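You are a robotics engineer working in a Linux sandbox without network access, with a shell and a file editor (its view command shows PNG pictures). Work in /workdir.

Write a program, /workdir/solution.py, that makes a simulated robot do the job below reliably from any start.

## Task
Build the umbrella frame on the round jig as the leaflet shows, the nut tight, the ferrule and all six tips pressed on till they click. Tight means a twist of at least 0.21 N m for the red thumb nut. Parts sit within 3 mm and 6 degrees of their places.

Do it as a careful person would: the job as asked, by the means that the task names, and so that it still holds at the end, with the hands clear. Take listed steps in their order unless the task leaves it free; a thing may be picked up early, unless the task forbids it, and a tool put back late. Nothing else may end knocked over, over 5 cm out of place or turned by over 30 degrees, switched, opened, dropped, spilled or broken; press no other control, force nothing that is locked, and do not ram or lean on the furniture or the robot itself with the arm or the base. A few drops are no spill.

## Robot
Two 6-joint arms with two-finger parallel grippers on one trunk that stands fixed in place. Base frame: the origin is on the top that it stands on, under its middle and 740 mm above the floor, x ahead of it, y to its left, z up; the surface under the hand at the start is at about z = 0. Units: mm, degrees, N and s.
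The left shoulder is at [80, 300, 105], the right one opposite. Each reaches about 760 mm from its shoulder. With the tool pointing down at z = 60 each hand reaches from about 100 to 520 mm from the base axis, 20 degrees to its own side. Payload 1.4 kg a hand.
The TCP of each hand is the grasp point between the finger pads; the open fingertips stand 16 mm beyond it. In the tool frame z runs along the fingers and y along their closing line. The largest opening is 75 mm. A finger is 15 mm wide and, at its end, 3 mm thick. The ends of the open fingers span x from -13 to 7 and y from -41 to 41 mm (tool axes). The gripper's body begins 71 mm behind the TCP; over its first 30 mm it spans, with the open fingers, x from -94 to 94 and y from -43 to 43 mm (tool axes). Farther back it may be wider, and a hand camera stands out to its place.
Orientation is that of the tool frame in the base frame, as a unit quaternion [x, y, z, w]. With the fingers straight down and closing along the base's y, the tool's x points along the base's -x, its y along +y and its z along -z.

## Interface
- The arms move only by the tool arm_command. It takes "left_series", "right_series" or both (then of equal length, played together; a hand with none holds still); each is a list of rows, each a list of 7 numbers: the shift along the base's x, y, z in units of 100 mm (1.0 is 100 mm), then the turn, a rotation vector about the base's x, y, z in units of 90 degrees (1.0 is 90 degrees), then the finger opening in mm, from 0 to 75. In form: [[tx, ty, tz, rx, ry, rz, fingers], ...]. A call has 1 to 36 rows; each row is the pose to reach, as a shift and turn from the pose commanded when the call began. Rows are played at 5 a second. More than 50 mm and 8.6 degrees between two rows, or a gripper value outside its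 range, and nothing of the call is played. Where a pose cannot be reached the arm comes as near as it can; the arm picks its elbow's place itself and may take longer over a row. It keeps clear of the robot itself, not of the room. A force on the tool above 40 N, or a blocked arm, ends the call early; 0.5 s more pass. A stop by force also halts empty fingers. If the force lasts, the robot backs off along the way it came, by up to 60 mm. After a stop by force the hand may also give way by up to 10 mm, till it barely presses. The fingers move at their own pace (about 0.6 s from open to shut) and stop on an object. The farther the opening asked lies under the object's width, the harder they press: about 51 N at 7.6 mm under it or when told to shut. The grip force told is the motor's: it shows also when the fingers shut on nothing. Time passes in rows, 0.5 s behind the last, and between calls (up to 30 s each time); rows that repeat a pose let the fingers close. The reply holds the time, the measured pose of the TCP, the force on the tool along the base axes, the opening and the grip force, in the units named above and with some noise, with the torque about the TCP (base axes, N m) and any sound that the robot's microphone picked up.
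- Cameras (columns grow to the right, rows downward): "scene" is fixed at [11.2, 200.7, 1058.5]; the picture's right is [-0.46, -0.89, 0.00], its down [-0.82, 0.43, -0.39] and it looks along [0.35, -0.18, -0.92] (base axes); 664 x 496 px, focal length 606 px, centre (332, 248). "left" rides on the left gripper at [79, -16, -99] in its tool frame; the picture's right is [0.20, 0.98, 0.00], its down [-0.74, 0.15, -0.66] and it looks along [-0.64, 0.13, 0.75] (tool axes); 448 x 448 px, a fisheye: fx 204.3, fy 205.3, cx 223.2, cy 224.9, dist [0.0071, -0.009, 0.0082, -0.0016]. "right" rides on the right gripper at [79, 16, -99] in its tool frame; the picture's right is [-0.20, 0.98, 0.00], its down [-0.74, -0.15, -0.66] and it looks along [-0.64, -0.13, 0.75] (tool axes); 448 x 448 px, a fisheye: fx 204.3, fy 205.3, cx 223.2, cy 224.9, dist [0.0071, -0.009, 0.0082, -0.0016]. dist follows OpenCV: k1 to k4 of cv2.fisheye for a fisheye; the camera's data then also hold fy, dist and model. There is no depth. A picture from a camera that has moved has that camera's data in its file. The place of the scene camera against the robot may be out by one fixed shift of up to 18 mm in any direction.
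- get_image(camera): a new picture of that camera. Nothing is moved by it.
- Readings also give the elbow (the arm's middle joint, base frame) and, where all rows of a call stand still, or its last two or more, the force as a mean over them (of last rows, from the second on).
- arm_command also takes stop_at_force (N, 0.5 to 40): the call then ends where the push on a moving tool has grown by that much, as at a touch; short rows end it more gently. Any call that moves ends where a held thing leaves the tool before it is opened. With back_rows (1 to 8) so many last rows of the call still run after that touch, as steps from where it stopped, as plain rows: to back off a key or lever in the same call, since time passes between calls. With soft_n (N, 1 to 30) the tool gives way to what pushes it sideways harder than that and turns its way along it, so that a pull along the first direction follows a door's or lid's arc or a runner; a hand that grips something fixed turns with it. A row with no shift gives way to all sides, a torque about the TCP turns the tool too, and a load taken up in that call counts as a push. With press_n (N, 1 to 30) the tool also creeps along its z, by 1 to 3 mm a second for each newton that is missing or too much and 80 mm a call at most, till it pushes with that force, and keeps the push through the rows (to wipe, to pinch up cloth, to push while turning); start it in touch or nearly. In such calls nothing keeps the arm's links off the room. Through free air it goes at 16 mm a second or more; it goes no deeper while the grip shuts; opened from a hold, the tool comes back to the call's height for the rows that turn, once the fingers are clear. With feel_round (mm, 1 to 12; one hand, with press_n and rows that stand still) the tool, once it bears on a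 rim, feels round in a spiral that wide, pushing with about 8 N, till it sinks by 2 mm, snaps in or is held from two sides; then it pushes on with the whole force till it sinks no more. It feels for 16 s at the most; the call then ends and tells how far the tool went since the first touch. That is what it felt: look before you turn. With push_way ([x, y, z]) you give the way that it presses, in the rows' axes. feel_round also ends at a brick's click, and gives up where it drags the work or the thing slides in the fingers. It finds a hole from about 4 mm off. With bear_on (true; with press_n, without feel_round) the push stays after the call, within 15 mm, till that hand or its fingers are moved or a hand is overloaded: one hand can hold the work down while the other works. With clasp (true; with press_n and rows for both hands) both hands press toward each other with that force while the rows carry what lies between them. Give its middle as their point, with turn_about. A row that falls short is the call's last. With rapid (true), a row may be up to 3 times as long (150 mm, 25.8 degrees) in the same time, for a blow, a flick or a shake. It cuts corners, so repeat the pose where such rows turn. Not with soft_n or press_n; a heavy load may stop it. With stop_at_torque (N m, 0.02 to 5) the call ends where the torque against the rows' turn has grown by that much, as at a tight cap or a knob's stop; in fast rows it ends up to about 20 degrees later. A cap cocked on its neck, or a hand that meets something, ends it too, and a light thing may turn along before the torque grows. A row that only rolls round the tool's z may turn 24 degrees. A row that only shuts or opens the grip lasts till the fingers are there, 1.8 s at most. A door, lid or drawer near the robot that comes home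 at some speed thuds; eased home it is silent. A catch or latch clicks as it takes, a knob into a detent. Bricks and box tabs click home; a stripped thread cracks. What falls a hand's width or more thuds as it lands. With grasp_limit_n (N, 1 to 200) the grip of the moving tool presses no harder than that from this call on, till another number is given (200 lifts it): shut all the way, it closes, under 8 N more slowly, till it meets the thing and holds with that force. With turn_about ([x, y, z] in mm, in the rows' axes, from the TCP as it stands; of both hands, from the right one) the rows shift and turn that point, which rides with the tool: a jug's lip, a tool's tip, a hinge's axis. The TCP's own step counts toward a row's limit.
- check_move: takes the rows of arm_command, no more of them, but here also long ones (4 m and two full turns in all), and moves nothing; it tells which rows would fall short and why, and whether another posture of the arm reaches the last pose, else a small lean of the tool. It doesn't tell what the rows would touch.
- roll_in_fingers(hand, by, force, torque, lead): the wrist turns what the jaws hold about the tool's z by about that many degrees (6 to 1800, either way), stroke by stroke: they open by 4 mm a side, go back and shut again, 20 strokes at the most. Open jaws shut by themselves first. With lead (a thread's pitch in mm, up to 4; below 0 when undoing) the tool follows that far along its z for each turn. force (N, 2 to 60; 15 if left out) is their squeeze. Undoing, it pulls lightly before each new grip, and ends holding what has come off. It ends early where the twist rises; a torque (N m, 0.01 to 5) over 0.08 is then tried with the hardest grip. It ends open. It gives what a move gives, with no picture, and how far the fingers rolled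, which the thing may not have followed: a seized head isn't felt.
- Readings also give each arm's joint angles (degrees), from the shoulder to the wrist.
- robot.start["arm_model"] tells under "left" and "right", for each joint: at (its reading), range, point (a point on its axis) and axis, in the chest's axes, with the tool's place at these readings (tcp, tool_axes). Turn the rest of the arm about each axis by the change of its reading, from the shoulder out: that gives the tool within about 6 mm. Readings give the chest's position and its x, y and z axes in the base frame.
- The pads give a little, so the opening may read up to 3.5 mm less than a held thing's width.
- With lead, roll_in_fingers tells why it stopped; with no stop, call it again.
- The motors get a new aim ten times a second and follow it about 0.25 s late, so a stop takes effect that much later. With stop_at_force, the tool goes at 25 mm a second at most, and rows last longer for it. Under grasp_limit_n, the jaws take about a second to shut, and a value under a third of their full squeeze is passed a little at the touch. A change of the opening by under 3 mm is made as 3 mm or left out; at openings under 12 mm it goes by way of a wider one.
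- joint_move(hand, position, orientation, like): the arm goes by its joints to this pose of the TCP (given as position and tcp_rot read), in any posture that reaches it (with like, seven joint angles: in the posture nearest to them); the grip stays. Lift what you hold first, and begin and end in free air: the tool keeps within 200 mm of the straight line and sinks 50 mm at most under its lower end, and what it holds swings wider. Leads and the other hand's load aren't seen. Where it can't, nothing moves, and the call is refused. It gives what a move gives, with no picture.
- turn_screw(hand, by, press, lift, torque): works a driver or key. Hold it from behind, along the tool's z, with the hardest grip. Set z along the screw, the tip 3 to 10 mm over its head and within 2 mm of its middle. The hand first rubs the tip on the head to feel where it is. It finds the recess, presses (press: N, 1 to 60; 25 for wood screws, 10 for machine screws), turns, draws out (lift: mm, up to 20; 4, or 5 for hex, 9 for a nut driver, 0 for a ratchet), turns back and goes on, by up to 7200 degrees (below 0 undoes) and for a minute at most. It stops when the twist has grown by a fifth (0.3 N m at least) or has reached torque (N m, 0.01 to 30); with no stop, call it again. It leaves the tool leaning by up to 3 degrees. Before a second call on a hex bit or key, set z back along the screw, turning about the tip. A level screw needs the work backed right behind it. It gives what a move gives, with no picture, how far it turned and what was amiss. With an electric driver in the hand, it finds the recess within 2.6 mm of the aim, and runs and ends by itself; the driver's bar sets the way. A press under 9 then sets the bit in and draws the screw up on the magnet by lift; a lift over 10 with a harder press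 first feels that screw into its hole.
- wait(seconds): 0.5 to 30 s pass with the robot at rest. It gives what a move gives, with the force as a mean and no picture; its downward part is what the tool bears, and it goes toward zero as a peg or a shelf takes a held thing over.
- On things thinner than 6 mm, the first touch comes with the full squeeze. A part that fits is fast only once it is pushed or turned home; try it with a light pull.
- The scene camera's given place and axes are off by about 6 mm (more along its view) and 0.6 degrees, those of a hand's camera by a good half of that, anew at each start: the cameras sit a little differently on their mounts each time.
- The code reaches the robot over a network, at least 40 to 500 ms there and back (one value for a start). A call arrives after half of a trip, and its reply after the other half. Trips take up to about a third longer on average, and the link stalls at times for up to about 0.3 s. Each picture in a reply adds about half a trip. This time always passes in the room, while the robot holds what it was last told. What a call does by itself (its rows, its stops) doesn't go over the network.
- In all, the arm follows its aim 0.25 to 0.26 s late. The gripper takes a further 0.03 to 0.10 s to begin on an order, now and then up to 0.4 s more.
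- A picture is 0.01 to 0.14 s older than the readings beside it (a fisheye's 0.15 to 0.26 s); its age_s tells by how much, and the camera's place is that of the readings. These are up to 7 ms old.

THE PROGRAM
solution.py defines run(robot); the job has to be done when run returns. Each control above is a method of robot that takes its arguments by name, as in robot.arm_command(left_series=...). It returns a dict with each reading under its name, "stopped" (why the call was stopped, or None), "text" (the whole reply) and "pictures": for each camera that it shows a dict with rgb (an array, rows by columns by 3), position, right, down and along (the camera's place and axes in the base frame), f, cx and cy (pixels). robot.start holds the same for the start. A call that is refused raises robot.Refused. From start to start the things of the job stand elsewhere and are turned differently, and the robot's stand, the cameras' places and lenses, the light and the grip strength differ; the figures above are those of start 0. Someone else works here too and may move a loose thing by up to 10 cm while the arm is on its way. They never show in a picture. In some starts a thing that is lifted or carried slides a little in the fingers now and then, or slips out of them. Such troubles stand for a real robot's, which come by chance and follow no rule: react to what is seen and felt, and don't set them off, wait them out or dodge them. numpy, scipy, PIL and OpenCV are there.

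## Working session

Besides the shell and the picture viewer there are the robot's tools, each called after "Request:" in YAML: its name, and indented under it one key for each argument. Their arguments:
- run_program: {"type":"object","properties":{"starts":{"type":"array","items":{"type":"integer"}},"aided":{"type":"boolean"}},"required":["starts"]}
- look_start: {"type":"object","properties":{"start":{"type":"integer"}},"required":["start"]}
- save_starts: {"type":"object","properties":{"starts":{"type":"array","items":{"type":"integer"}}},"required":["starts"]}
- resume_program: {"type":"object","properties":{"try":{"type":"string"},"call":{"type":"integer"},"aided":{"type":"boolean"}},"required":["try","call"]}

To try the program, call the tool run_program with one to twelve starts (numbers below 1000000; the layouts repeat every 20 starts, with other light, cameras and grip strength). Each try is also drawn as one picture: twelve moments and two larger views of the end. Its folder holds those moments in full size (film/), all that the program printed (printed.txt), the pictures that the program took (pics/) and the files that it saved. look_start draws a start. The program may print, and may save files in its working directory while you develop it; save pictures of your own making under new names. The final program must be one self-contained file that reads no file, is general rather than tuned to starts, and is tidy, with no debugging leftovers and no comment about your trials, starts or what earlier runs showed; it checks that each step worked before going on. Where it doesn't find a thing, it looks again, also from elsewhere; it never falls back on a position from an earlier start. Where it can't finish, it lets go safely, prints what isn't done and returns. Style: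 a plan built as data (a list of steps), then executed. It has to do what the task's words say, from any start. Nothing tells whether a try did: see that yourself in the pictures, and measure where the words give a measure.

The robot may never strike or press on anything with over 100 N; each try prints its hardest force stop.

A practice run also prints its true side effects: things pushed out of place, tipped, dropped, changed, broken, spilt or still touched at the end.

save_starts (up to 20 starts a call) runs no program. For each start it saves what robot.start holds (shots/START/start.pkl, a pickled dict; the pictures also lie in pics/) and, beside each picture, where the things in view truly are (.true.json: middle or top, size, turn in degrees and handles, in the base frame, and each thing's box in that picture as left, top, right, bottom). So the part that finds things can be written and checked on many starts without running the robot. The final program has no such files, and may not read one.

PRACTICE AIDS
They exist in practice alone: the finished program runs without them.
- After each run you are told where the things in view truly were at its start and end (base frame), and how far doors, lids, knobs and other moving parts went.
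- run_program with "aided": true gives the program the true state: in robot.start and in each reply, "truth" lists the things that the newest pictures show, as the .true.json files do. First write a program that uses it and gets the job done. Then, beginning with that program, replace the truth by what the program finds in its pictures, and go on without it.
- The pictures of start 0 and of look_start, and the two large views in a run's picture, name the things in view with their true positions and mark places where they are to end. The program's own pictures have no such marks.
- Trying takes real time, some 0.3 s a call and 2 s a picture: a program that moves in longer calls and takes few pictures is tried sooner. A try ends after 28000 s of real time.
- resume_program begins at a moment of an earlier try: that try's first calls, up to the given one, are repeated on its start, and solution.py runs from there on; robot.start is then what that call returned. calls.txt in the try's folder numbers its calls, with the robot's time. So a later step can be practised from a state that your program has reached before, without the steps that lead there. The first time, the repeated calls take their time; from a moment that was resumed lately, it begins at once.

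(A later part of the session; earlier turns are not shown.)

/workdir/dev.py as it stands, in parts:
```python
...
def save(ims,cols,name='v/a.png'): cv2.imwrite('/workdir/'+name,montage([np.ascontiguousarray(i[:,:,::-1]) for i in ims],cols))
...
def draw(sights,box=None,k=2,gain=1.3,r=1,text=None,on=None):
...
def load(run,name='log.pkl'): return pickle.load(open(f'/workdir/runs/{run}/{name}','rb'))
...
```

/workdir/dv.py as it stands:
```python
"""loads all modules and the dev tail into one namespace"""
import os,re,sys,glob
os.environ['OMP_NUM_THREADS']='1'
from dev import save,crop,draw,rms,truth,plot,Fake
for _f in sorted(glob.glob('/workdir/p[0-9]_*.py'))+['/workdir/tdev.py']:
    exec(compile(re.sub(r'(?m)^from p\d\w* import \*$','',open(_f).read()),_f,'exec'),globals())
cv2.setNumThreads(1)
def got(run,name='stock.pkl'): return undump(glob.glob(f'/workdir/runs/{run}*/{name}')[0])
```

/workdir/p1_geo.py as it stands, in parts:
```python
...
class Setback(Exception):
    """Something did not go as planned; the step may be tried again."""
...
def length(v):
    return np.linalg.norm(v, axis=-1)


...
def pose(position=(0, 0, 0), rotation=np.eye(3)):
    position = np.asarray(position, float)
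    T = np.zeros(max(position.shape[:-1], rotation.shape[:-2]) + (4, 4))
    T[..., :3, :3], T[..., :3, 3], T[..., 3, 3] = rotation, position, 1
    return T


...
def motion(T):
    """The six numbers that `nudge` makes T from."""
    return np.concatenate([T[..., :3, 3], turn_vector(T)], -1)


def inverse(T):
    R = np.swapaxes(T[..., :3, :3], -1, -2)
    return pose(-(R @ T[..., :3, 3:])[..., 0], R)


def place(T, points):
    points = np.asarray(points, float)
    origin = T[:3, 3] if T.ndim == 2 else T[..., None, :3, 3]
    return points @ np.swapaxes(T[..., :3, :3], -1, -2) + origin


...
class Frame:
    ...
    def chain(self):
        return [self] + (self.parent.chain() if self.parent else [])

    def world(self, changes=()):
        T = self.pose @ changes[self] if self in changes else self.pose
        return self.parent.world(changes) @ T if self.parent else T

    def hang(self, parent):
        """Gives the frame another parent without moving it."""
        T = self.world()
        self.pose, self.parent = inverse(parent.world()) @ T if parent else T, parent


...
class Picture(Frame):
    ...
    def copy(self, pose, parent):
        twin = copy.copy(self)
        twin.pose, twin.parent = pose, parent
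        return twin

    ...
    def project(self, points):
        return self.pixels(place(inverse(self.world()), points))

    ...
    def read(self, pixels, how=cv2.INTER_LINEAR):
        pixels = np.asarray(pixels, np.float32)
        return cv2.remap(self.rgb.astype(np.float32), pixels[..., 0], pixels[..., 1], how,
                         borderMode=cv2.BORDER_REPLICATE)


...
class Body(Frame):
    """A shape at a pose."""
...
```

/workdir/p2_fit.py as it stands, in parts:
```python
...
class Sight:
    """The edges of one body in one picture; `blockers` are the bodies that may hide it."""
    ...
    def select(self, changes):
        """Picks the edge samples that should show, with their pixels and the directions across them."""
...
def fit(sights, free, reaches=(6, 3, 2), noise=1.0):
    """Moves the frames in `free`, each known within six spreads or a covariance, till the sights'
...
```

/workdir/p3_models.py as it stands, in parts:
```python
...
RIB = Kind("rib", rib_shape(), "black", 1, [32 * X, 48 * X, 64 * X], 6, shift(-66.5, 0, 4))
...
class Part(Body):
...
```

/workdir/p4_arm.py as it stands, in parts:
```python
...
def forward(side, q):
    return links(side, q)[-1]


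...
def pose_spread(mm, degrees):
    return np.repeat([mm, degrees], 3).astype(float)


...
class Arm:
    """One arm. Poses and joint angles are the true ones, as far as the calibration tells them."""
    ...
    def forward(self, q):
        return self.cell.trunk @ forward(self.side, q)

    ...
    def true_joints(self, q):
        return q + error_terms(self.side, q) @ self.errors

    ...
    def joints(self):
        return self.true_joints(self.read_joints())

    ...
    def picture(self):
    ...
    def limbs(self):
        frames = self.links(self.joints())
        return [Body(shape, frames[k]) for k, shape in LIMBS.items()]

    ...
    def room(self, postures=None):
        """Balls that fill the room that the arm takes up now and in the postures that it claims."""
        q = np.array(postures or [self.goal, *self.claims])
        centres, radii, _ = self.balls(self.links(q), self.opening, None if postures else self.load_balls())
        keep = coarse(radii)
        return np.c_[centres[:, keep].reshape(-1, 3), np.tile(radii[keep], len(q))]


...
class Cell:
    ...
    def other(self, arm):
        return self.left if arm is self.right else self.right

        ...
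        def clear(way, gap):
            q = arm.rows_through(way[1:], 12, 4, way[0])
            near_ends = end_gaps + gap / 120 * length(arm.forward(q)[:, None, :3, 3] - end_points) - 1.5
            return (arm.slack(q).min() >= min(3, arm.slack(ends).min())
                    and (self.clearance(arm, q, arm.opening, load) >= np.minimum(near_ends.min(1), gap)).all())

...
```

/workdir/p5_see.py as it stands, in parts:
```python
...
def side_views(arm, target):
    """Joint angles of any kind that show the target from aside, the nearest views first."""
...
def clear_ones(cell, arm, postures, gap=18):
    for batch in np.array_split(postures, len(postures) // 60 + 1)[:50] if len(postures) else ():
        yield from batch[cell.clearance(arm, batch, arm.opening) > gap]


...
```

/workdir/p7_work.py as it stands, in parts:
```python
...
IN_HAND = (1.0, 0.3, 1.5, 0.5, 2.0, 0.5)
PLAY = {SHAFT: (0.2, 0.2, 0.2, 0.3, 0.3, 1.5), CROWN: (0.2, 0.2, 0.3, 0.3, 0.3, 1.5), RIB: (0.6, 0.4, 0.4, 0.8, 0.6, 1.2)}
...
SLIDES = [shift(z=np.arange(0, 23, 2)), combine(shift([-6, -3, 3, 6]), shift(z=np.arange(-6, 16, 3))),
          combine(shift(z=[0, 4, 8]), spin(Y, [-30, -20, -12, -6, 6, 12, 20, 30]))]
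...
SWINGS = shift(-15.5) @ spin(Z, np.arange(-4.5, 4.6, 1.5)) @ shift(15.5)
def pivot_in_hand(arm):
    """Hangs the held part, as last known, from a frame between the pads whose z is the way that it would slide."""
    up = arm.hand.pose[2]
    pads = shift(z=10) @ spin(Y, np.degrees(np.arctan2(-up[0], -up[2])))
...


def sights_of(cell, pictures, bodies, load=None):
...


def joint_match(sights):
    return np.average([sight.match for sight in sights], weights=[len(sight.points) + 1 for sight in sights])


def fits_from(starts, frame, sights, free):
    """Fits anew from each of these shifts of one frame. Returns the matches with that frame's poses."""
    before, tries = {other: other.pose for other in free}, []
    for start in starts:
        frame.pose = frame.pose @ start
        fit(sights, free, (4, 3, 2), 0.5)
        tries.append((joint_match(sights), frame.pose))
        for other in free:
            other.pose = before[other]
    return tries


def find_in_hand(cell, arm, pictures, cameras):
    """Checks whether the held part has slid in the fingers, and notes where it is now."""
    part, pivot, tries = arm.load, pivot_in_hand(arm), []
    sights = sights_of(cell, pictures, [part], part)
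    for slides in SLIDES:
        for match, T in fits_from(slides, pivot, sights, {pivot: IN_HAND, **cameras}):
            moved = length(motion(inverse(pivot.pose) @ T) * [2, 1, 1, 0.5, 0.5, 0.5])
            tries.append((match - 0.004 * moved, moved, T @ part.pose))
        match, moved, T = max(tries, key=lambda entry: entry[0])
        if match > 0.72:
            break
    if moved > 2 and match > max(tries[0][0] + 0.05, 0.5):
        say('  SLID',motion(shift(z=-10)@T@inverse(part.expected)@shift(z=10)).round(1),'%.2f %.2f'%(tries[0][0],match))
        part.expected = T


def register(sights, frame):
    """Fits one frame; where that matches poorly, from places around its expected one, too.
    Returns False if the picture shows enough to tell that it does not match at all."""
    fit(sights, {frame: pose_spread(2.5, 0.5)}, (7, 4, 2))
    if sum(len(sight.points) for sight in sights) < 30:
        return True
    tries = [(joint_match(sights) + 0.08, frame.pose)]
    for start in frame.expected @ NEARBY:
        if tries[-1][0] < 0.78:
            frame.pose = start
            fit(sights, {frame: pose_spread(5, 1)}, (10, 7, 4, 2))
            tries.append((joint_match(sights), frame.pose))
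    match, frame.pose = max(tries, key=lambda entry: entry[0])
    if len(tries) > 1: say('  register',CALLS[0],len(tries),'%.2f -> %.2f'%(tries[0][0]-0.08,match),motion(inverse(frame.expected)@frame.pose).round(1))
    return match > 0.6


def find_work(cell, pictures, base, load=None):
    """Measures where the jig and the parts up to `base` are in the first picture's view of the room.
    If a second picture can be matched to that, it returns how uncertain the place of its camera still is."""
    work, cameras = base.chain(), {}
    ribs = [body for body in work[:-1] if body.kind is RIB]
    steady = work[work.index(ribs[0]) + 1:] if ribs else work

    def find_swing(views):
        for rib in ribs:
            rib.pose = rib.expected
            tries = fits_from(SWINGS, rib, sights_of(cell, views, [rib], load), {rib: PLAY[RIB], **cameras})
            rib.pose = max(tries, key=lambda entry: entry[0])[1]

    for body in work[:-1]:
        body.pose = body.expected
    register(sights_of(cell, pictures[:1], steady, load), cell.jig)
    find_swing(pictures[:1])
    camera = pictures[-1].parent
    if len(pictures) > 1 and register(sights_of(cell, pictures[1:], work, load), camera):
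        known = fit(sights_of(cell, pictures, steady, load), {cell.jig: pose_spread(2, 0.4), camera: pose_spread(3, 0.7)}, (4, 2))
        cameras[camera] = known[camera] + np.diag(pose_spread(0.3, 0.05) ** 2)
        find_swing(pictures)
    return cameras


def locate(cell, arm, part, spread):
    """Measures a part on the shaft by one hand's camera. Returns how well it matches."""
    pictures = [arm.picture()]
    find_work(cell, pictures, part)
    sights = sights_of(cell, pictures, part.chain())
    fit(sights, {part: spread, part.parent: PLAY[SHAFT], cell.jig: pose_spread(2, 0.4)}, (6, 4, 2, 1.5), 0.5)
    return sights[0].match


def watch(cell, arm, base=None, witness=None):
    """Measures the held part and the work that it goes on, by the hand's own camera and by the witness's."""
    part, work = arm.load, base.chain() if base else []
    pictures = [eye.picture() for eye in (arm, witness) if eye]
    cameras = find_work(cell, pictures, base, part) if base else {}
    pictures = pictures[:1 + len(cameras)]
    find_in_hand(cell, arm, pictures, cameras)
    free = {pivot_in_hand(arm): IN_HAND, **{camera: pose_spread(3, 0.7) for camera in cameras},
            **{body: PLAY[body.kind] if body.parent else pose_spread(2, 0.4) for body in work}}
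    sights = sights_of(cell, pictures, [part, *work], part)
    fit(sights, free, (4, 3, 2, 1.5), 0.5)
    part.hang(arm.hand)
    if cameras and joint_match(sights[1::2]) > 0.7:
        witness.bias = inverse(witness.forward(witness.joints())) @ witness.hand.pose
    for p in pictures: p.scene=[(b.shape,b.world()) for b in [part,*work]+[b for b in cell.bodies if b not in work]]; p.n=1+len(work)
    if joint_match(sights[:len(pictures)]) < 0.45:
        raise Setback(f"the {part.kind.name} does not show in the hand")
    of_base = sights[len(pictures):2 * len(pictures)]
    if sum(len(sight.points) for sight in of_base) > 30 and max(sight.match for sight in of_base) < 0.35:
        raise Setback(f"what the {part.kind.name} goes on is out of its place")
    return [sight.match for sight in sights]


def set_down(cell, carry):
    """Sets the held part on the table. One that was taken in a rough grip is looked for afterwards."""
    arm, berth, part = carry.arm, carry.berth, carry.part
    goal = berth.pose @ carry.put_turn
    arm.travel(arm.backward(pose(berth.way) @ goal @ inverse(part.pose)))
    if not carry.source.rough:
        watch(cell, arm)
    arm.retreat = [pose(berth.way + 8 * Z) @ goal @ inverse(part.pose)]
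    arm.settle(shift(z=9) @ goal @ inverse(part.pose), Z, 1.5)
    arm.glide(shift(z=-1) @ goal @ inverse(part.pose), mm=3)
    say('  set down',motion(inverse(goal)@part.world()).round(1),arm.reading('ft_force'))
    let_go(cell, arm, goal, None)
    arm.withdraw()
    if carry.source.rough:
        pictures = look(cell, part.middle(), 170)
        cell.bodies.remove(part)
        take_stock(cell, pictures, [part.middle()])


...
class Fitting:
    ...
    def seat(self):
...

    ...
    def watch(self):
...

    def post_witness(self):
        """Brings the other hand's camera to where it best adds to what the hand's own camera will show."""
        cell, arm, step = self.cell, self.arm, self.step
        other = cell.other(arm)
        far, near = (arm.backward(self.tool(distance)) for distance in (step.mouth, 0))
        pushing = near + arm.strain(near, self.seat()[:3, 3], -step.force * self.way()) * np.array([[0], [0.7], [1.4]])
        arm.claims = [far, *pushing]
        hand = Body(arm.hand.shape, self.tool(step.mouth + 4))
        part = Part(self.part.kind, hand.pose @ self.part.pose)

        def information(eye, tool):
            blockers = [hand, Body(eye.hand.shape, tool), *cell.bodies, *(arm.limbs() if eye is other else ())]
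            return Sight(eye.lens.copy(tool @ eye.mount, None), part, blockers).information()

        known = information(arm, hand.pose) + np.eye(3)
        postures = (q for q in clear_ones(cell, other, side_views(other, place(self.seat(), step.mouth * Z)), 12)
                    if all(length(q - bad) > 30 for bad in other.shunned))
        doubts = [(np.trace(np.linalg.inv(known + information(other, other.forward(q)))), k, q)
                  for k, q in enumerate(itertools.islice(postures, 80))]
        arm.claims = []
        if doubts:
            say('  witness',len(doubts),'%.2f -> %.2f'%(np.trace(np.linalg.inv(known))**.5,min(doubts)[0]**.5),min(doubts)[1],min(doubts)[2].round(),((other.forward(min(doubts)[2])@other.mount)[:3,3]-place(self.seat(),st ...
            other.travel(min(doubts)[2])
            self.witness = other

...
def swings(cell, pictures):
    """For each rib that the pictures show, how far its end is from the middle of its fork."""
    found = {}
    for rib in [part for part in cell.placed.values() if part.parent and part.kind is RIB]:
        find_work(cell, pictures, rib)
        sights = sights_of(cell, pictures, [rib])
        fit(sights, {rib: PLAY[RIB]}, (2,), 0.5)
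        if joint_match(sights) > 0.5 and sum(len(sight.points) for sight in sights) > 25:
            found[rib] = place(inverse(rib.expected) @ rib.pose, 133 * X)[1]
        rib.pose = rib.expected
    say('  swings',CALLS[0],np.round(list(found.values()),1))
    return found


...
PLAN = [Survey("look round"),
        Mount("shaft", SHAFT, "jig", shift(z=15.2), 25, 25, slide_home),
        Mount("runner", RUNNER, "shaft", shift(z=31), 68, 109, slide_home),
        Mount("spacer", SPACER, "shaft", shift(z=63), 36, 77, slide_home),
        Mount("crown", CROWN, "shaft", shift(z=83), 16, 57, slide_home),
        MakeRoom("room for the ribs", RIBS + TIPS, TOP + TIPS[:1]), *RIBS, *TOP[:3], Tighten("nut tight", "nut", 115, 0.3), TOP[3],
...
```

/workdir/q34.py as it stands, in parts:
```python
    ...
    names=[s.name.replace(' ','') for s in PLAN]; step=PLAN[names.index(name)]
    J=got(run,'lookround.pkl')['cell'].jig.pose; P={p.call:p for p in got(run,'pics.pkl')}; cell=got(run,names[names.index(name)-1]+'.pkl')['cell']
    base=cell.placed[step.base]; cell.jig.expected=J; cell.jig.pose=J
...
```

View /workdir/v/a.png

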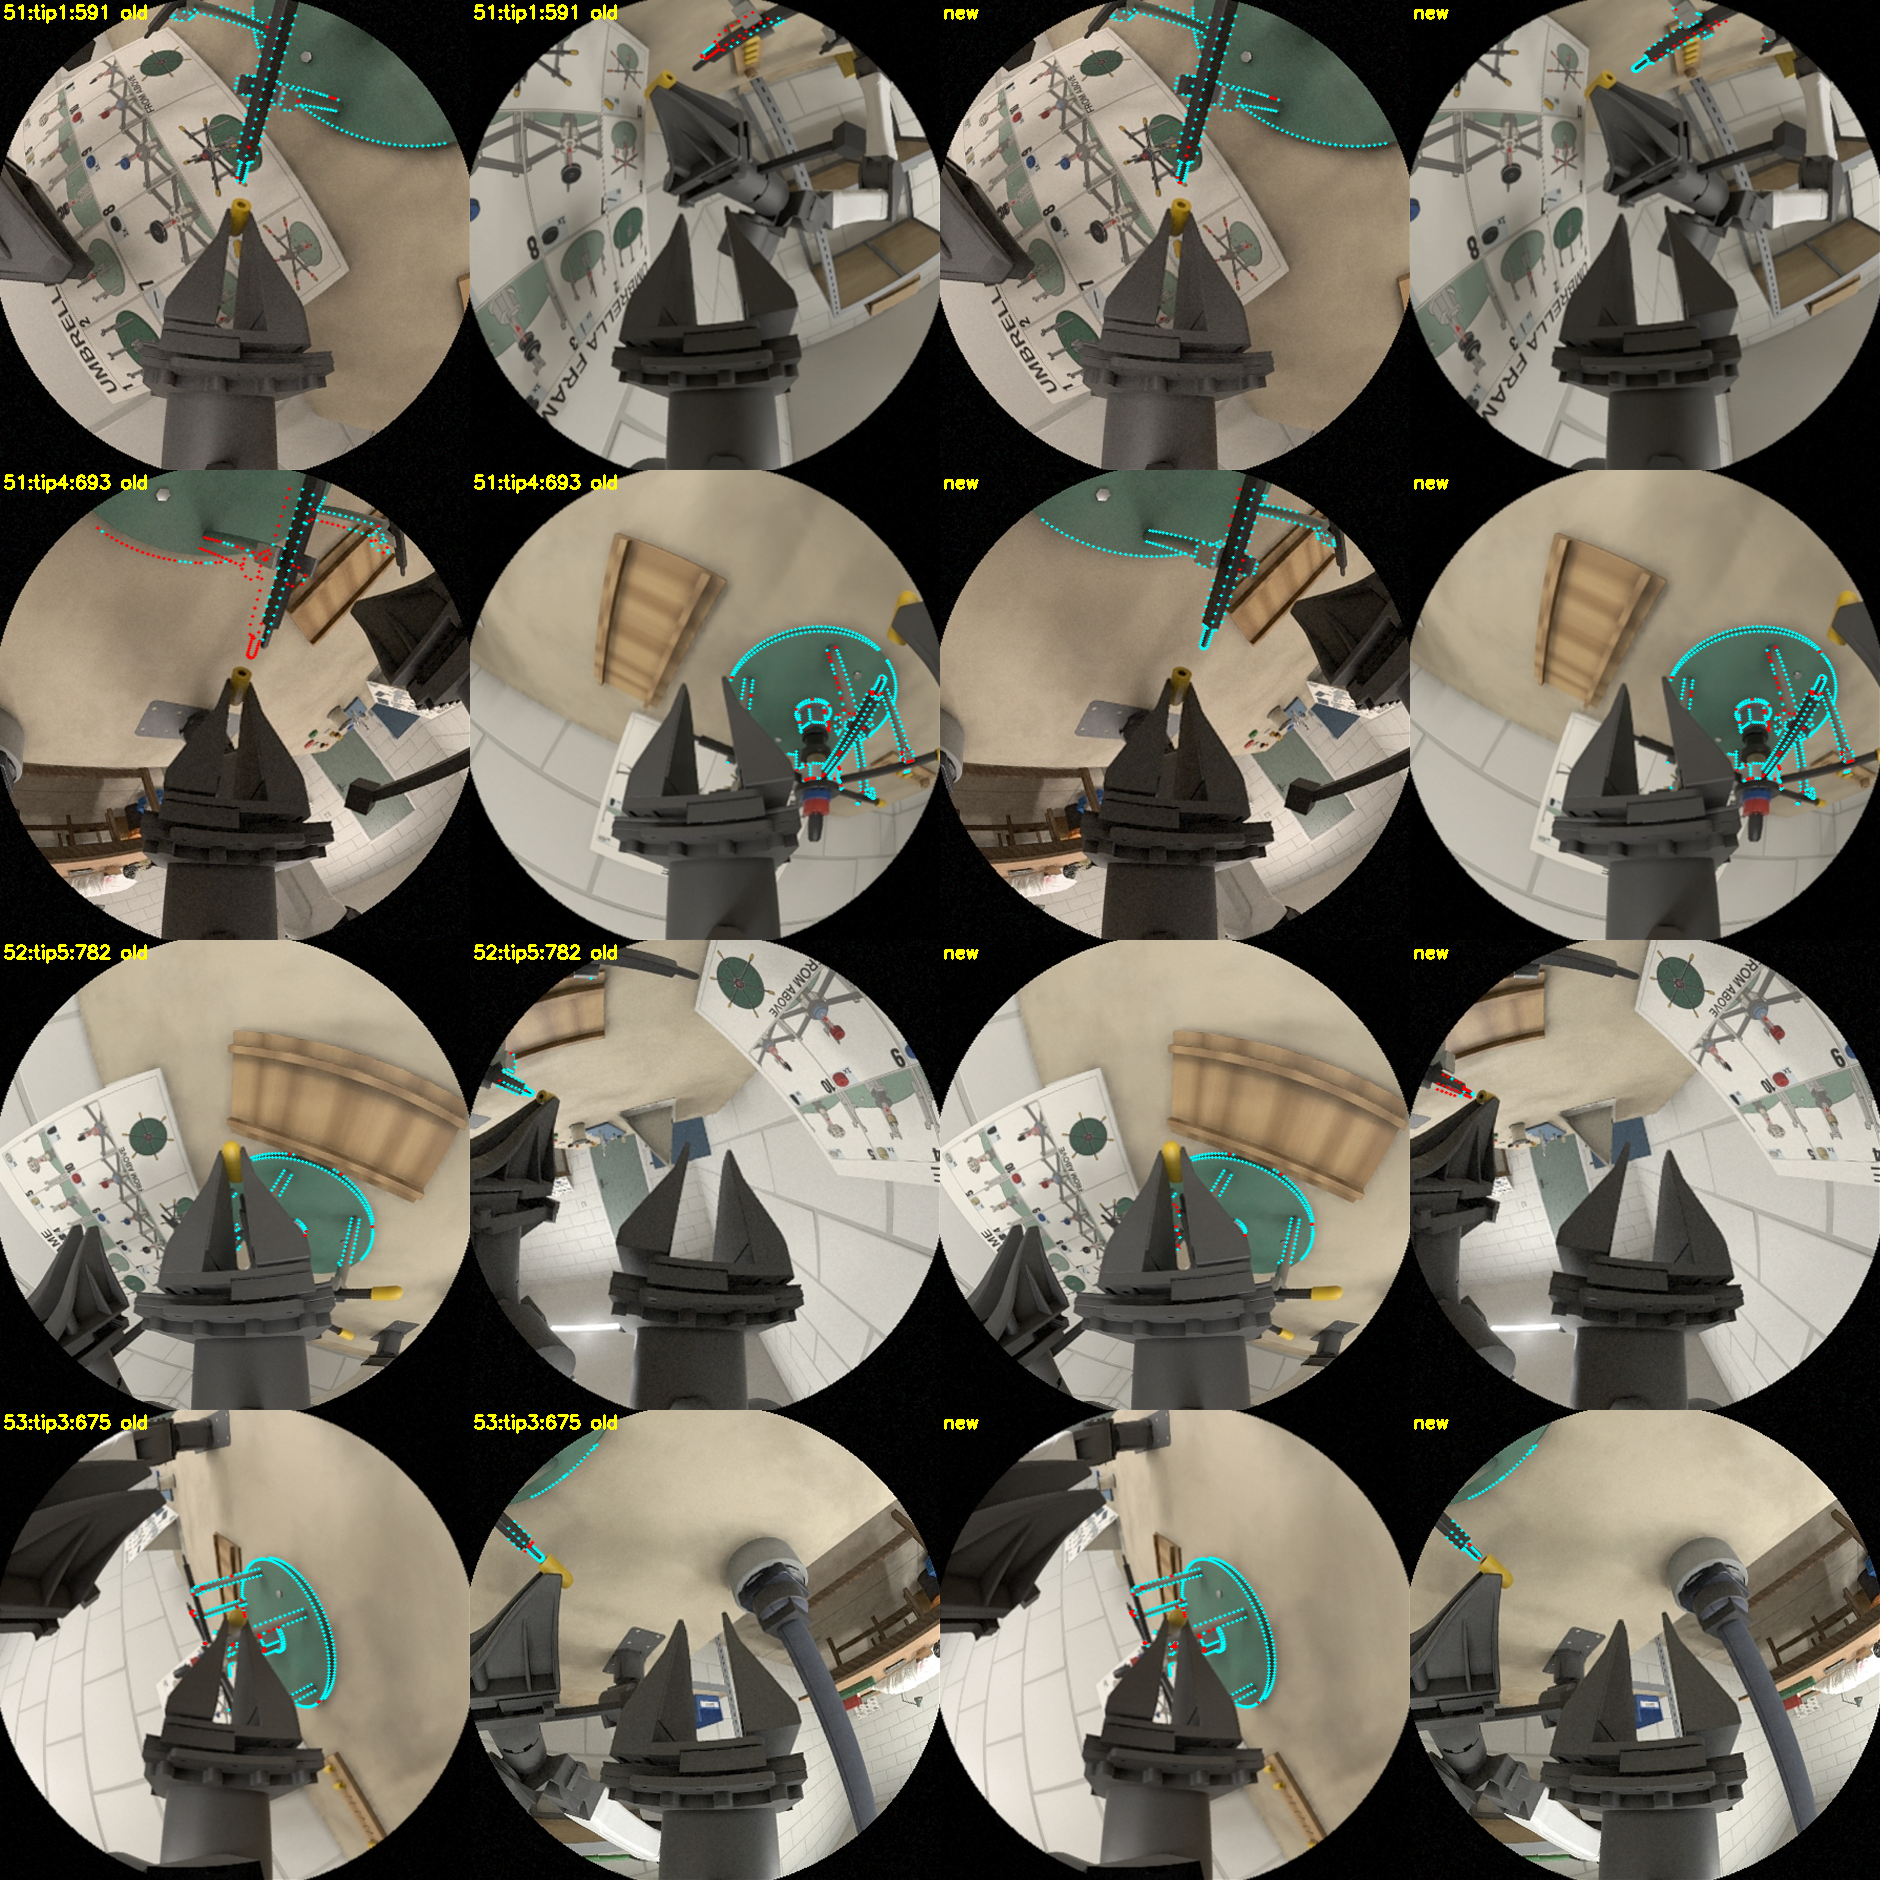

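```bash
cd /workdir; python3 - <<'E'
s=open('p7_work.py').read()
a=s.index('def find_work('); b=s.index('def locate(')
s=s[:a]+'''def split_work(base):
    """The rib, if any, among the parts from `base` down to the jig, and the steady ones that bear it."""
    work = base.chain()
    ribs = [body for body in work[:-1] if body.kind is RIB]
    return (ribs[0], work[work.index(ribs[0]) + 1:]) if ribs else (None, work)


def find_work(cell, pictures, base, load=None):
    """Measures where the jig and the parts up to `base` are in the pictures' view of the room."""
    rib, steady = split_work(base)
    for body in base.chain()[:-1]:
        body.pose = body.expected
    register(sights_of(cell, pictures, steady, load), cell.jig)
    if rib:
        sights = sights_of(cell, pictures, [rib], load)
        match, T = max(fits_from(SWINGS, rib, sights, {rib: PLAY[RIB]}), key=lambda entry: entry[0])
        rib.pose = T if match > 0.55 and edge_count(sights) > 25 else rib.expected


def find_witness(cell, pictures, base, load):
    """Measures from where the second picture was taken. Returns how uncertain that still is, if it matches."""
    camera = pictures[1].parent
    if not register(sights_of(cell, pictures[1:], [load, *base.chain()], load), camera):
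        return {}
    sights = sights_of(cell, pictures, split_work(base)[1], load)
    known = fit(sights, {cell.jig: pose_spread(2, 0.4), camera: pose_spread(3, 0.7)}, (4, 2))
    return {camera: known[camera] + np.diag(pose_spread(0.3, 0.05) ** 2)}


'''+s[b:]
a=s.index('def watch(cell'); b=s.index('def set_down(')
s=s[:a]+'''def watch(cell, arm, base=None, witness=None):
    """Measures the held part and the work that it goes on, by the hand's own camera and by the witness's."""
    part, work = arm.load, base.chain() if base else []
    pictures = [eye.picture() for eye in (arm, witness) if eye]
    if base:
        find_work(cell, pictures[:1], base, part)
    cameras = find_witness(cell, pictures, base, part) if witness else {}
    del pictures[1 + len(cameras):]
    find_in_hand(cell, arm, pictures, cameras)
    free = {pivot_in_hand(arm): IN_HAND, **{camera: pose_spread(3, 0.7) for camera in cameras},
            **{body: PLAY[body.kind] if body.parent else pose_spread(2, 0.4) for body in work}}
    of_part, of_base, of_rest = (sights_of(cell, pictures, bodies, part) for bodies in ([part], work[:1], work[1:]))
    if base and split_work(base)[0] and cameras:
        tries = fits_from(inverse(base.pose) @ base.expected @ SWINGS, base, of_part + of_base + of_rest, free)
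        base.pose = max(tries, key=lambda entry: entry[0])[1]
    fit(of_part + of_base + of_rest, free, (4, 3, 2, 1.5), 0.5)
    part.hang(arm.hand)
    if cameras and joint_match([of_part[1], of_base[1]]) > 0.7:
        witness.bias = inverse(witness.forward(witness.joints())) @ witness.hand.pose
    for p in pictures: p.scene=[(b.shape,b.world()) for b in [part,*work]+[b for b in cell.bodies if b not in work]]; p.n=1+len(work)
    if joint_match(of_part) < 0.45:
        raise Setback(f"the {part.kind.name} does not show in the hand")
    if edge_count(of_base) > 30 and max(sight.match for sight in of_base) < 0.35:
        raise Setback(f"what the {part.kind.name} goes on is out of its place")
    return [sight.match for sight in of_part + of_base + of_rest]


'''+s[b:]
s=s.replace("    if sum(len(sight.points) for sight in sights) < 30:","    if edge_count(sights) < 30:")
s=s.replace("and sum(len(sight.points) for sight in sights) > 25:","and edge_count(sights) > 25:")
s=s.replace('''def joint_match(''','''def edge_count(sights):
    return sum(len(sight.points) for sight in sights)


def joint_match(''')
a=s.index('        def information(eye, tool)'); b=s.index('        arm.claims = []\n')
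s=s[:a]+'''        def sight(eye, tool, body):
            blockers = [hand, Body(eye.hand.shape, tool), *cell.bodies, *(arm.limbs() if eye is other else ())]
            return Sight(eye.lens.copy(tool @ eye.mount, None), body, blockers)

        def doubt(tool):
            """What would stay unknown of the part's place; a view counts less if it has little of the jig to go by."""
            spread = np.trace(np.linalg.inv(known + sight(other, tool, part).information()))
            return spread * (1 + 2 * np.exp(-sight(other, tool, cell.jig).select({}) / 60))

        known = sight(arm, hand.pose, part).information() + np.eye(3)
        postures = (q for q in clear_ones(cell, other, side_views(other, place(self.seat(), step.mouth * Z)), 12)
                    if all(length(q - bad) > 30 for bad in other.shunned))
        doubts = [(doubt(other.forward(q)), k, q) for k, q in enumerate(itertools.islice(postures, 80))]
'''+s[b:]
open('p7_work.py','w').write(s)
E
cat > q35.py <<'E'
# replay watch() on stored pictures
from dv import *
np.set_printoptions(precision=1,suppress=True,linewidth=190)
MSG=[]
def say(*a,**k): MSG.append(a[0].strip())
import dv; dv.say=say
Arm.picture=lambda s:(setattr(s,'hand',s.next.parent),s.load and setattr(s.load,'parent',s.hand),s.next)[2]
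for run in sys.argv[1:]:
  J=got(run,'lookround.pkl')['cell'].jig.pose; P={p.call:p for p in got(run,'pics.pkl')}; prev='lookround'; c0=0; out=[]; n=0; t=time.time()
  for step in PLAN[1:]:
    name=step.name.replace(' ',''); st=got(run,prev+'.pkl'); cell=st['cell']; c0=st['calls']; c1=got(run,name+'.pkl')['calls']; prev=name
    if not isinstance(step,Mount) or os.environ.get('K','') not in name: continue
    base=cell.placed[step.base]; cell.jig.expected=J; cell.jig.pose=J
    for a in [c for c in P if c0<c<c1 and getattr(P[c],'n',0)>1 and c+1 in P and getattr(P[c+1],'n',0)>1][:2]:
        pics=[P[a],P[a+1]]; arm=getattr(cell,pics[0].arm.name); wit=cell.other(arm); arm.next,wit.next=pics; wit.load=None
        old=[Body(s,T) for s,T in pics[0].scene]
        S=[Sight(p,b,[*p.robot,*old]) for b in old[:2] for p in pics]; fit(S,{old[0]:pose_spread(.001,.001)},(1.5,),.5); m0=[s.match for s in S]
        arm.load=Part(step.kind,inverse(pics[0].parent.pose)@old[0].pose,pics[0].parent); seat0=old[1].pose@step.seat; at=place(inverse(old[0].pose)@seat0,step.mouth*Z)
        p=pics[1]; p.parent.pose=p.parent.expected=p.arm.forward(p.arm.true_joints(p.joints)); MSG.clear()
        try: m=watch(cell,arm,base,wit)
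        except Setback as e: m=[0]; MSG.append(str(e))
        at1=place(inverse(arm.load.world())@base.world()@step.seat,step.mouth*Z); n+=1
        if length(at1-at)>1 or len(m)!=2*(1+len(base.chain())): print(run,name,a,'%.1f'%length(at1-at),np.round(m0,2)*100,np.round(m[:4]+m[-2:],2)*100,MSG,flush=True)
  print(run,n,'%.0fs'%(time.time()-t),flush=True)
E
(K=tip timeout 500 python3 q35.py 048_start5{1,2,3,4,7} > /tmp/a.txt 2>&1 & K=tip timeout 500 python3 q35.py 048_start5{6,8,9} 048_start60 >/tmp/b.txt 2>&1; wait); cat /tmp/a.txt /tmp/b.txt
```

```text
048_start51 tip1 591 2.6 [95. 24. 95. 39.] [95. 99. 93. 97. 96. 29.] ['register']
048_start51 tip4 693 9.1 [99. 43. 39. 92.] [ 98.  62.  84.  90. 100.  91.] ['SLID']
048_start51 tip4 696 9.4 [98. 25. 51. 92.] [ 98. 100.  95.  91.  96.  89.] ['SLID']
048_start51 tip5 797 1.4 [100.  89.  12.  96.] [100.  90.   0.  95.  95. 100.] []
048_start51 tip6 844 5.1 [96. 60. 80. 93.] [97. 98. 85. 98. 94. 99.] ['register']
048_start51 12 22s
048_start52 12 21s
048_start53 tip3 672 3.4 [ 61.  89.  61. 100.] [100.  43.  64. 100.  95. 100.] ['register', 'SLID']
048_start53 tip3 675 4.3 [67. 86. 25. 88.] [100.  93.  12.  86.  94. 100.] ['register', 'SLID']
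048_start53 12 22s
048_start54 tip3 737 11.8 [100. 100.  63.  81.] [100. 100.   0.  79.  93.  92.] []
048_start54 12 18s
048_start57 tip1 559 4.8 [93. 35. 87. 55.] [ 96.  89. 100.  93.  92.  92.] ['register']
048_start57 tip2 973 1.8 [98. 97. 43. 97.] [ 92.  97.  94.  97.  93. 100.] []
048_start57 12 18s
048_start56 12 20s
048_start58 12 19s
048_start59 tip2 636 4.3 [98. 97. 85. 96.] [98. 99. 76. 24. 92. 93.] []
048_start59 tip2 639 4.4 [97. 93. 93. 96.] [90. 97. 72. 24. 95. 91.] []
048_start59 12 19s
048_start60 12 18s
```

```bash
cd /workdir; cat > q36.py <<'E'
from dv import *
import dv
np.set_printoptions(precision=2,suppress=True,linewidth=190)
Arm.picture=lambda s:(setattr(s,'hand',s.next.parent),s.load and setattr(s.load,'parent',s.hand),s.next)[2]
_ff=dv.fits_from
def ff(starts,frame,sights,free):
    r=_ff(starts,frame,sights,free)
    if len(starts)==7: print('  ',len(sights),[('%.2f'%m,'%.1f'%place(inverse(frame.expected)@T,133*X)[1]) for m,T in r])
    return r
dv.fits_from=ff
ims=[]
for arg in sys.argv[1:]:
    n,name,a=arg.split(':'); a=int(a); run='048_start'+n
    names=[s.name.replace(' ','') for s in PLAN]; step=PLAN[names.index(name)]
    J=got(run,'lookround.pkl')['cell'].jig.pose; P={p.call:p for p in got(run,'pics.pkl')}; cell=got(run,names[names.index(name)-1]+'.pkl')['cell']
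    base=cell.placed[step.base]; cell.jig.expected=J; cell.jig.pose=J
    pics=[P[a],P[a+1]]; arm=getattr(cell,pics[0].arm.name); wit=cell.other(arm); arm.next,wit.next=pics; wit.load=None
    for k in 0,1:
        if k:
            arm.load=Part(step.kind,inverse(pics[0].parent.pose)@old[0].pose,pics[0].parent)
            p=pics[1]; p.parent.pose=p.parent.expected=p.arm.forward(p.arm.true_joints(p.joints)); watch(cell,arm,base,wit)
        old=[Body(s,T) for s,T in pics[0].scene]; print(arg,'swing',place(inverse(base.expected)@inverse(old[2].pose)@old[1].pose,133*X))
        for p in pics:
            S=[Sight(p,b,[*p.robot,*old]) for b in old[:p.n]]; c=p.project(old[0].pose[:3,3]); ims.append(draw(S,(c[0]-70,c[1]-70,c[0]+70,c[1]+70),3,1.3,text=arg+' '+['old','new'][k],r=1.3)); print([('%.2f'%s.match,len(s.points)) for s in S if len(s.points)])
save(ims,4)
E
rm -f v/a.png; python3 q36.py 54:tip3:737 59:tip2:636
```

```text
54:tip3:737 swing [132.35  -0.23   0.04]
[('1.00', 13), ('0.63', 28), ('0.92', 111)]
[('1.00', 17), ('0.81', 84), ('0.53', 7), ('0.94', 274)]
   1 [('0.00', '-11.7'), ('0.00', '-7.8'), ('0.12', '-4.6'), ('0.64', '-0.4'), ('0.67', '6.3'), ('0.62', '6.3'), ('0.25', '13.8')]
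   10 [('0.85', '-12.1'), ('0.85', '-8.9'), ('0.86', '-5.5'), ('0.89', '-0.3'), ('0.87', '5.2'), ('0.87', '7.4'), ('0.89', '10.9')]
54:tip3:737 swing [132.59  10.45   0.48]
[('1.00', 13), ('0.00', 3), ('0.92', 110)]
[('1.00', 17), ('0.65', 25), ('0.40', 8), ('0.92', 288)]
59:tip2:636 swing [132.03  -7.5   -0.82]
[('0.98', 50), ('0.85', 67), ('0.92', 111)]
[('0.97', 61), ('0.96', 90), ('0.94', 270)]
   1 [('0.46', '-12.1'), ('0.88', '-7.9'), ('0.86', '-7.6'), ('0.63', '-1.6'), ('0.58', '2.5'), ('0.43', '8.9'), ('0.34', '12.6')]
   10 [('0.78', '-10.8'), ('0.93', '-8.4'), ('0.93', '-5.3'), ('0.83', '0.9'), ('0.77', '3.4'), ('0.76', '7.4'), ('0.73', '11.4')]
59:tip2:636 swing [131.94  -8.11  -1.03]
[('0.98', 50), ('0.71', 66), ('0.91', 113)]
[('0.99', 58), ('0.24', 90), ('0.93', 272)]
```

View /workdir/v/a.png

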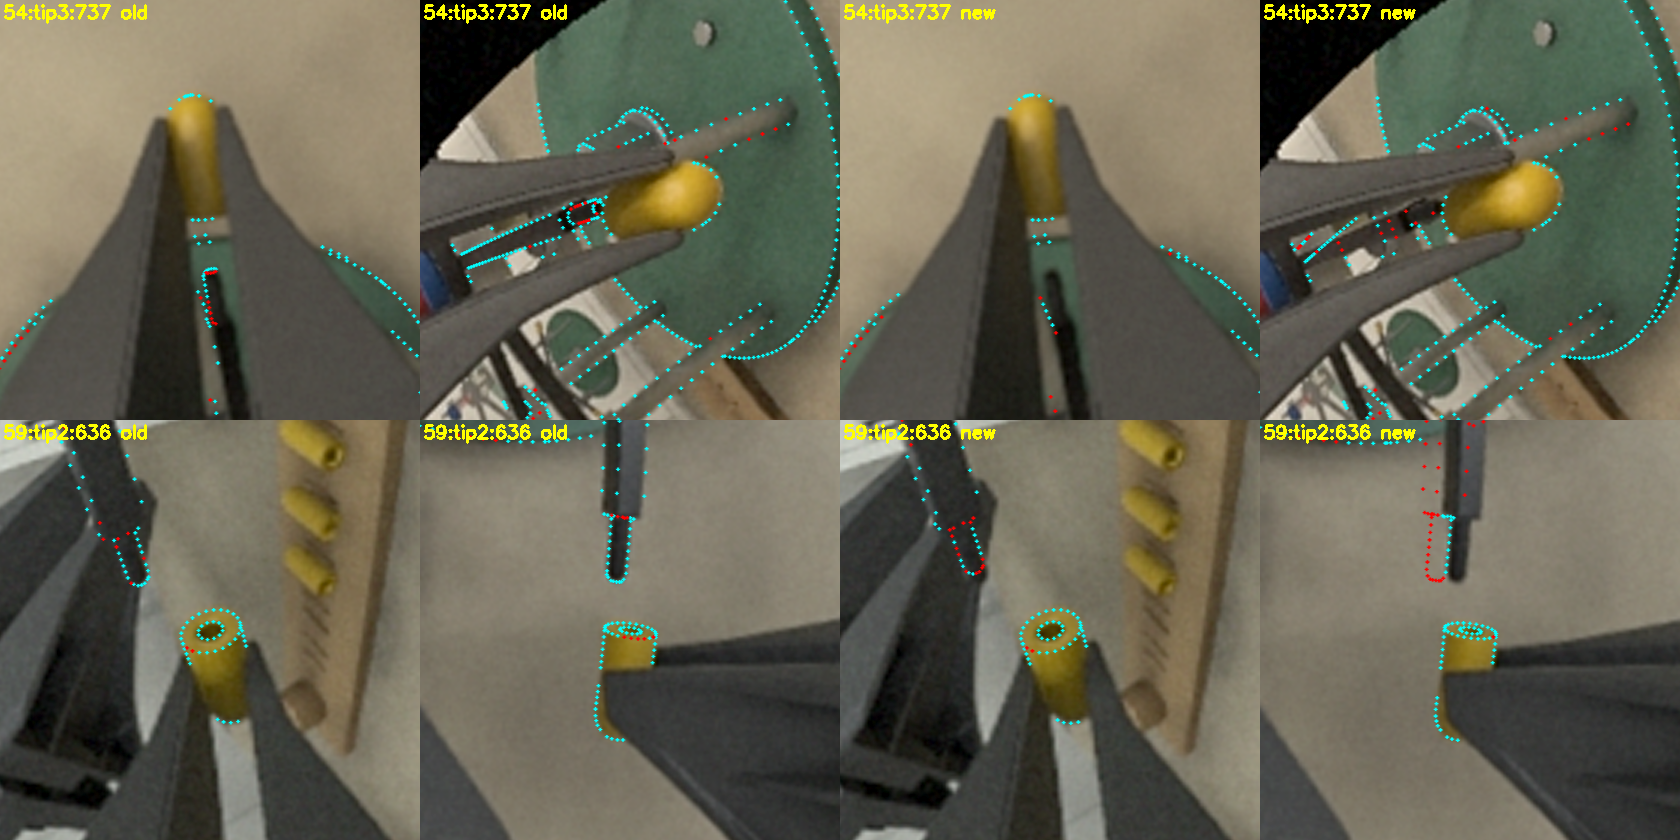

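```bash
cd /workdir; python3 - <<'E'
def sub(f,*pairs):
    s=open(f).read()
    for a,b in pairs:
        assert s.count(a)==1,(f,a,s.count(a)); s=s.replace(a,b)
    open(f,'w').write(s)
sub('p7_work.py',
('''    """Fits anew from each of these shifts of one frame. Returns the matches with that frame's poses."""
    before, tries = {other: other.pose for other in free}, []
    for start in starts:
        frame.pose = frame.pose @ start
        fit(sights, free, (4, 3, 2), 0.5)
        tries.append((joint_match(sights), frame.pose))
        for other in free:
            other.pose = before[other]
    return tries
''','''    """Fits anew from each of these poses of one frame. Yields with the frames as fitted, and then puts them back."""
    before = {other: other.pose for other in free}
    for frame.pose in starts:
        fit(sights, free, (4, 3, 2), 0.5)
        yield
        for other in free:
            other.pose = before[other]


def fit_swing(rib, sights, free):
    """A rib may lie aside in its fork: of the fits from several swings, it keeps the one that finds the most edges."""
    tries = [(sum(len(sight.points) * (sight.match - 0.4) for sight in sights), [frame.pose for frame in free])
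             for _ in fits_from(rib.expected @ SWINGS, rib, sights, free)]
    for frame, T in zip(free, max(tries, key=lambda entry: entry[0])[1]):
        frame.pose = T
    fit(sights, free, (2, 1.5), 0.5)
'''),
('''    sights = sights_of(cell, pictures, [part], part)
    for slides in SLIDES:
        for match, T in fits_from(slides, pivot, sights, {pivot: IN_HAND, **cameras}):
            moved = length(motion(inverse(pivot.pose) @ T) * [2, 1, 1, 0.5, 0.5, 0.5])
            tries.append((match - 0.004 * moved, moved, T @ part.pose))
''','''    sights = sights_of(cell, pictures, [part], part)
    for slides in SLIDES:
        for _ in fits_from(pivot.expected @ slides, pivot, sights, {pivot: IN_HAND, **cameras}):
            moved = length(motion(inverse(pivot.expected) @ pivot.pose) * [2, 1, 1, 0.5, 0.5, 0.5])
            tries.append((joint_match(sights) - 0.004 * moved, moved, pivot.pose @ part.pose))
'''),
('''        match, T = max(fits_from(SWINGS, rib, sights, {rib: PLAY[RIB]}), key=lambda entry: entry[0])
        rib.pose = T if match > 0.55 and edge_count(sights) > 25 else rib.expected
''','''        fit_swing(rib, sights, {rib: PLAY[RIB]})
        if joint_match(sights) < 0.55 or edge_count(sights) < 25:
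            rib.pose = rib.expected
'''),
('''    if base and split_work(base)[0] and cameras:
        tries = fits_from(inverse(base.pose) @ base.expected @ SWINGS, base, of_part + of_base + of_rest, free)
        base.pose = max(tries, key=lambda entry: entry[0])[1]
    fit(of_part + of_base + of_rest, free, (4, 3, 2, 1.5), 0.5)
''','''    if cameras and base is split_work(base)[0]:
        fit_swing(base, of_part + of_base + of_rest, free)
    else:
        fit(of_part + of_base + of_rest, free, (4, 3, 2, 1.5), 0.5)
'''))
s=open('p7_work.py').read()
s=s.replace("    for frame.pose in starts:\n        fit(","    for start in starts:\n        frame.pose = start\n        fit(")
open('p7_work.py','w').write(s)
E
(K=tip timeout 500 python3 q35.py 048_start5{1,2,3,4,7} 045_start4{2,3} > /tmp/a.txt 2>&1 & K=tip timeout 500 python3 q35.py 048_start5{6,8,9} 048_start60 045_start4{5,8} >/tmp/b.txt 2>&1; wait); cat /tmp/a.txt /tmp/b.txt
```

```text
048_start51 tip1 591 2.8 [95. 24. 95. 39.] [95. 99. 91. 95. 96. 25.] ['register']
048_start51 tip3 658 4.1 [100. 100.   0.  91.] [100. 100.  81.  80.  93.  95.] []
048_start51 tip4 693 9.2 [99. 43. 39. 92.] [ 98.  65.  84.  90. 100.  91.] ['SLID']
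048_start51 tip4 696 9.4 [98. 25. 51. 92.] [ 98. 100.  94.  91.  96.  89.] ['SLID']
048_start51 tip5 797 1.7 [100.  89.  12.  96.] [100.  90.   0.  95.  96.  98.] []
048_start51 tip6 844 5.2 [96. 60. 80. 93.] [96. 98. 87. 98. 94. 96.] ['register']
048_start51 12 20s
048_start52 12 17s
048_start53 tip3 672 3.4 [ 61.  89.  61. 100.] [100.  45.  65. 100.  94. 100.] ['register', 'SLID']
048_start53 tip3 675 4.5 [67. 86. 25. 88.] [100.  86.  12.  89.  94. 100.] ['register', 'SLID']
048_start53 12 21s
048_start54 12 19s
048_start57 tip1 559 4.9 [93. 35. 87. 55.] [ 96.  90. 100.  93.  92.  92.] ['register']
048_start57 tip2 973 1.8 [98. 97. 43. 97.] [ 92.  98.  95.  97.  93. 100.] []
048_start57 12 18s
045_start42 12 18s
045_start43 tip3 771 13.6 [100. 100.  76.  89.] [100. 100.   0.  71.  89.  90.] []
045_start43 12 18s
048_start56 12 18s
048_start58 12 16s
048_start59 12 16s
048_start60 12 18s
045_start45 tip3 713 1.0 [ 91.  90.   0. 100.] [ 87.  86.   0. 100.  97.  93.] ['register']
045_start45 12 19s
045_start48 12 19s
```

```bash
cd /workdir; python3 - <<'E'
s=open('q36.py').read()
a=s.index('def ff'); b=s.index('dv.fits_from=ff')
s=s[:a]+'''def ff(starts,frame,sights,free):
    for _ in _ff(starts,frame,sights,free):
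        if len(starts)==7: print('  ','%.1f'%place(inverse(frame.expected)@frame.pose,133*X)[1],'%.1f'%sum(len(s.points)*(s.match-.4) for s in sights),[('%.2f'%s.match,len(s.points)) for s in sights if len(s.points)])
        yield
'''+s[b:]
s=s.replace("run='048_start'+n","run='04[58]_start'+n")
open('q36.py','w').write(s)
E
rm -f v/a.png; python3 q36.py 43:tip3:771 51:tip3:658 53:tip3:672 | grep -v "^   .* \[('[0-9.]*', [0-9]*)\]$"
```

```text
43:tip3:771 swing [132.44  -0.36  -0.13]
[('1.00', 13), ('0.76', 29), ('0.91', 130)]
[('1.00', 19), ('0.89', 10), ('0.66', 33), ('0.90', 331)]
   -11.7 0.0 []
   -7.8 0.0 []
   -11.5 278.9 [('1.00', 13), ('1.00', 18), ('0.71', 73), ('0.67', 31), ('0.89', 135), ('0.89', 329)]
   -9.1 271.9 [('1.00', 13), ('1.00', 18), ('0.79', 41), ('0.64', 32), ('0.89', 135), ('0.89', 334)]
   -3.5 256.9 [('1.00', 13), ('1.00', 17), ('0.45', 21), ('0.25', 3), ('0.68', 34), ('0.90', 131), ('0.89', 332)]
   -0.6 273.6 [('1.00', 13), ('1.00', 17), ('0.83', 29), ('0.88', 9), ('0.66', 33), ('0.89', 130), ('0.90', 332)]
   3.7 259.6 [('1.00', 13), ('1.00', 18), ('0.45', 19), ('0.72', 13), ('0.67', 33), ('0.92', 125), ('0.90', 327)]
   7.0 254.5 [('1.00', 13), ('1.00', 17), ('0.70', 8), ('0.42', 16), ('0.61', 33), ('0.90', 125), ('0.90', 327)]
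   11.1 253.0 [('1.00', 13), ('1.00', 17), ('0.00', 4), ('0.55', 13), ('0.64', 33), ('0.92', 130), ('0.88', 331)]
43:tip3:771 swing [132.58 -11.66  -0.37]
[('1.00', 13), ('0.89', 135)]
[('1.00', 17), ('0.71', 75), ('0.71', 31), ('0.89', 326)]
51:tip3:658 swing [132.89  -3.97   0.68]
[('1.00', 16), ('0.94', 120)]
[('1.00', 24), ('0.91', 18), ('0.67', 11), ('0.95', 242)]
   -11.7 0.0 []
   -7.8 0.0 []
   -3.9 0.0 []
   -11.6 229.6 [('1.00', 16), ('1.00', 26), ('0.57', 10), ('0.80', 12), ('0.94', 120), ('0.95', 245)]
   -7.8 227.8 [('1.00', 16), ('1.00', 26), ('0.80', 12), ('0.94', 120), ('0.95', 245)]
   -4.1 235.4 [('1.00', 16), ('1.00', 26), ('0.93', 17), ('0.67', 11), ('0.94', 120), ('0.95', 243)]
   -0.3 255.1 [('1.00', 16), ('1.00', 26), ('0.83', 18), ('0.80', 59), ('0.67', 11), ('0.93', 118), ('0.95', 240)]
   3.3 231.3 [('1.00', 16), ('1.00', 27), ('0.49', 32), ('0.56', 64), ('0.64', 10), ('0.92', 114), ('0.95', 237)]
   7.2 234.1 [('1.00', 16), ('1.00', 26), ('0.53', 27), ('0.77', 52), ('0.42', 9), ('0.93', 109), ('0.94', 237)]
   12.0 215.8 [('1.00', 16), ('1.00', 26), ('0.38', 5), ('0.51', 30), ('0.30', 8), ('0.94', 110), ('0.94', 240)]
51:tip3:658 swing [132.62  -0.53  -0.31]
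[('1.00', 16), ('0.81', 18), ('0.93', 118)]
[('1.00', 27), ('0.80', 59), ('0.67', 11), ('0.95', 240)]
53:tip3:672 swing [132.38  -3.65   0.53]
[('0.61', 18), ('0.61', 15), ('0.76', 15), ('0.93', 323)]
[('0.89', 58), ('1.00', 42), ('1.00', 25)]
   3.9 0.0 []
   7.8 0.0 []
  register 0 28 0.68 -> 0.76 [ 0.7 -0.6 -0.3 -0.   0.7  0. ]
  SLID [ 2.8 -0.1  3.4 -0.  -0.9 -0. ] 0.84 0.89
   -11.3 198.2 [('1.00', 23), ('0.43', 64), ('0.20', 45), ('0.39', 41), ('0.76', 15), ('0.94', 315), ('1.00', 25)]
   -7.3 237.6 [('1.00', 22), ('0.40', 64), ('0.52', 46), ('1.00', 42), ('0.74', 14), ('0.95', 318), ('1.00', 25)]
   -3.7 240.2 [('1.00', 23), ('0.43', 64), ('0.65', 31), ('1.00', 42), ('0.76', 15), ('0.94', 314), ('1.00', 25)]
   0.0 211.1 [('1.00', 23), ('0.40', 64), ('0.66', 16), ('0.45', 42), ('0.76', 15), ('0.94', 315), ('1.00', 26)]
   3.0 211.6 [('1.00', 23), ('0.36', 64), ('0.76', 13), ('0.41', 42), ('0.79', 15), ('0.94', 319), ('1.00', 27)]
   8.1 188.9 [('1.00', 23), ('0.41', 64), ('0.08', 44), ('0.74', 14), ('0.93', 320), ('1.00', 25)]
   11.3 192.7 [('1.00', 23), ('0.41', 64), ('0.08', 44), ('0.76', 15), ('0.94', 318), ('1.00', 25)]
53:tip3:672 swing [132.85  -3.61   0.27]
[('1.00', 23), ('0.65', 31), ('0.76', 15), ('0.94', 314)]
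[('0.45', 64), ('1.00', 42), ('1.00', 25)]
```

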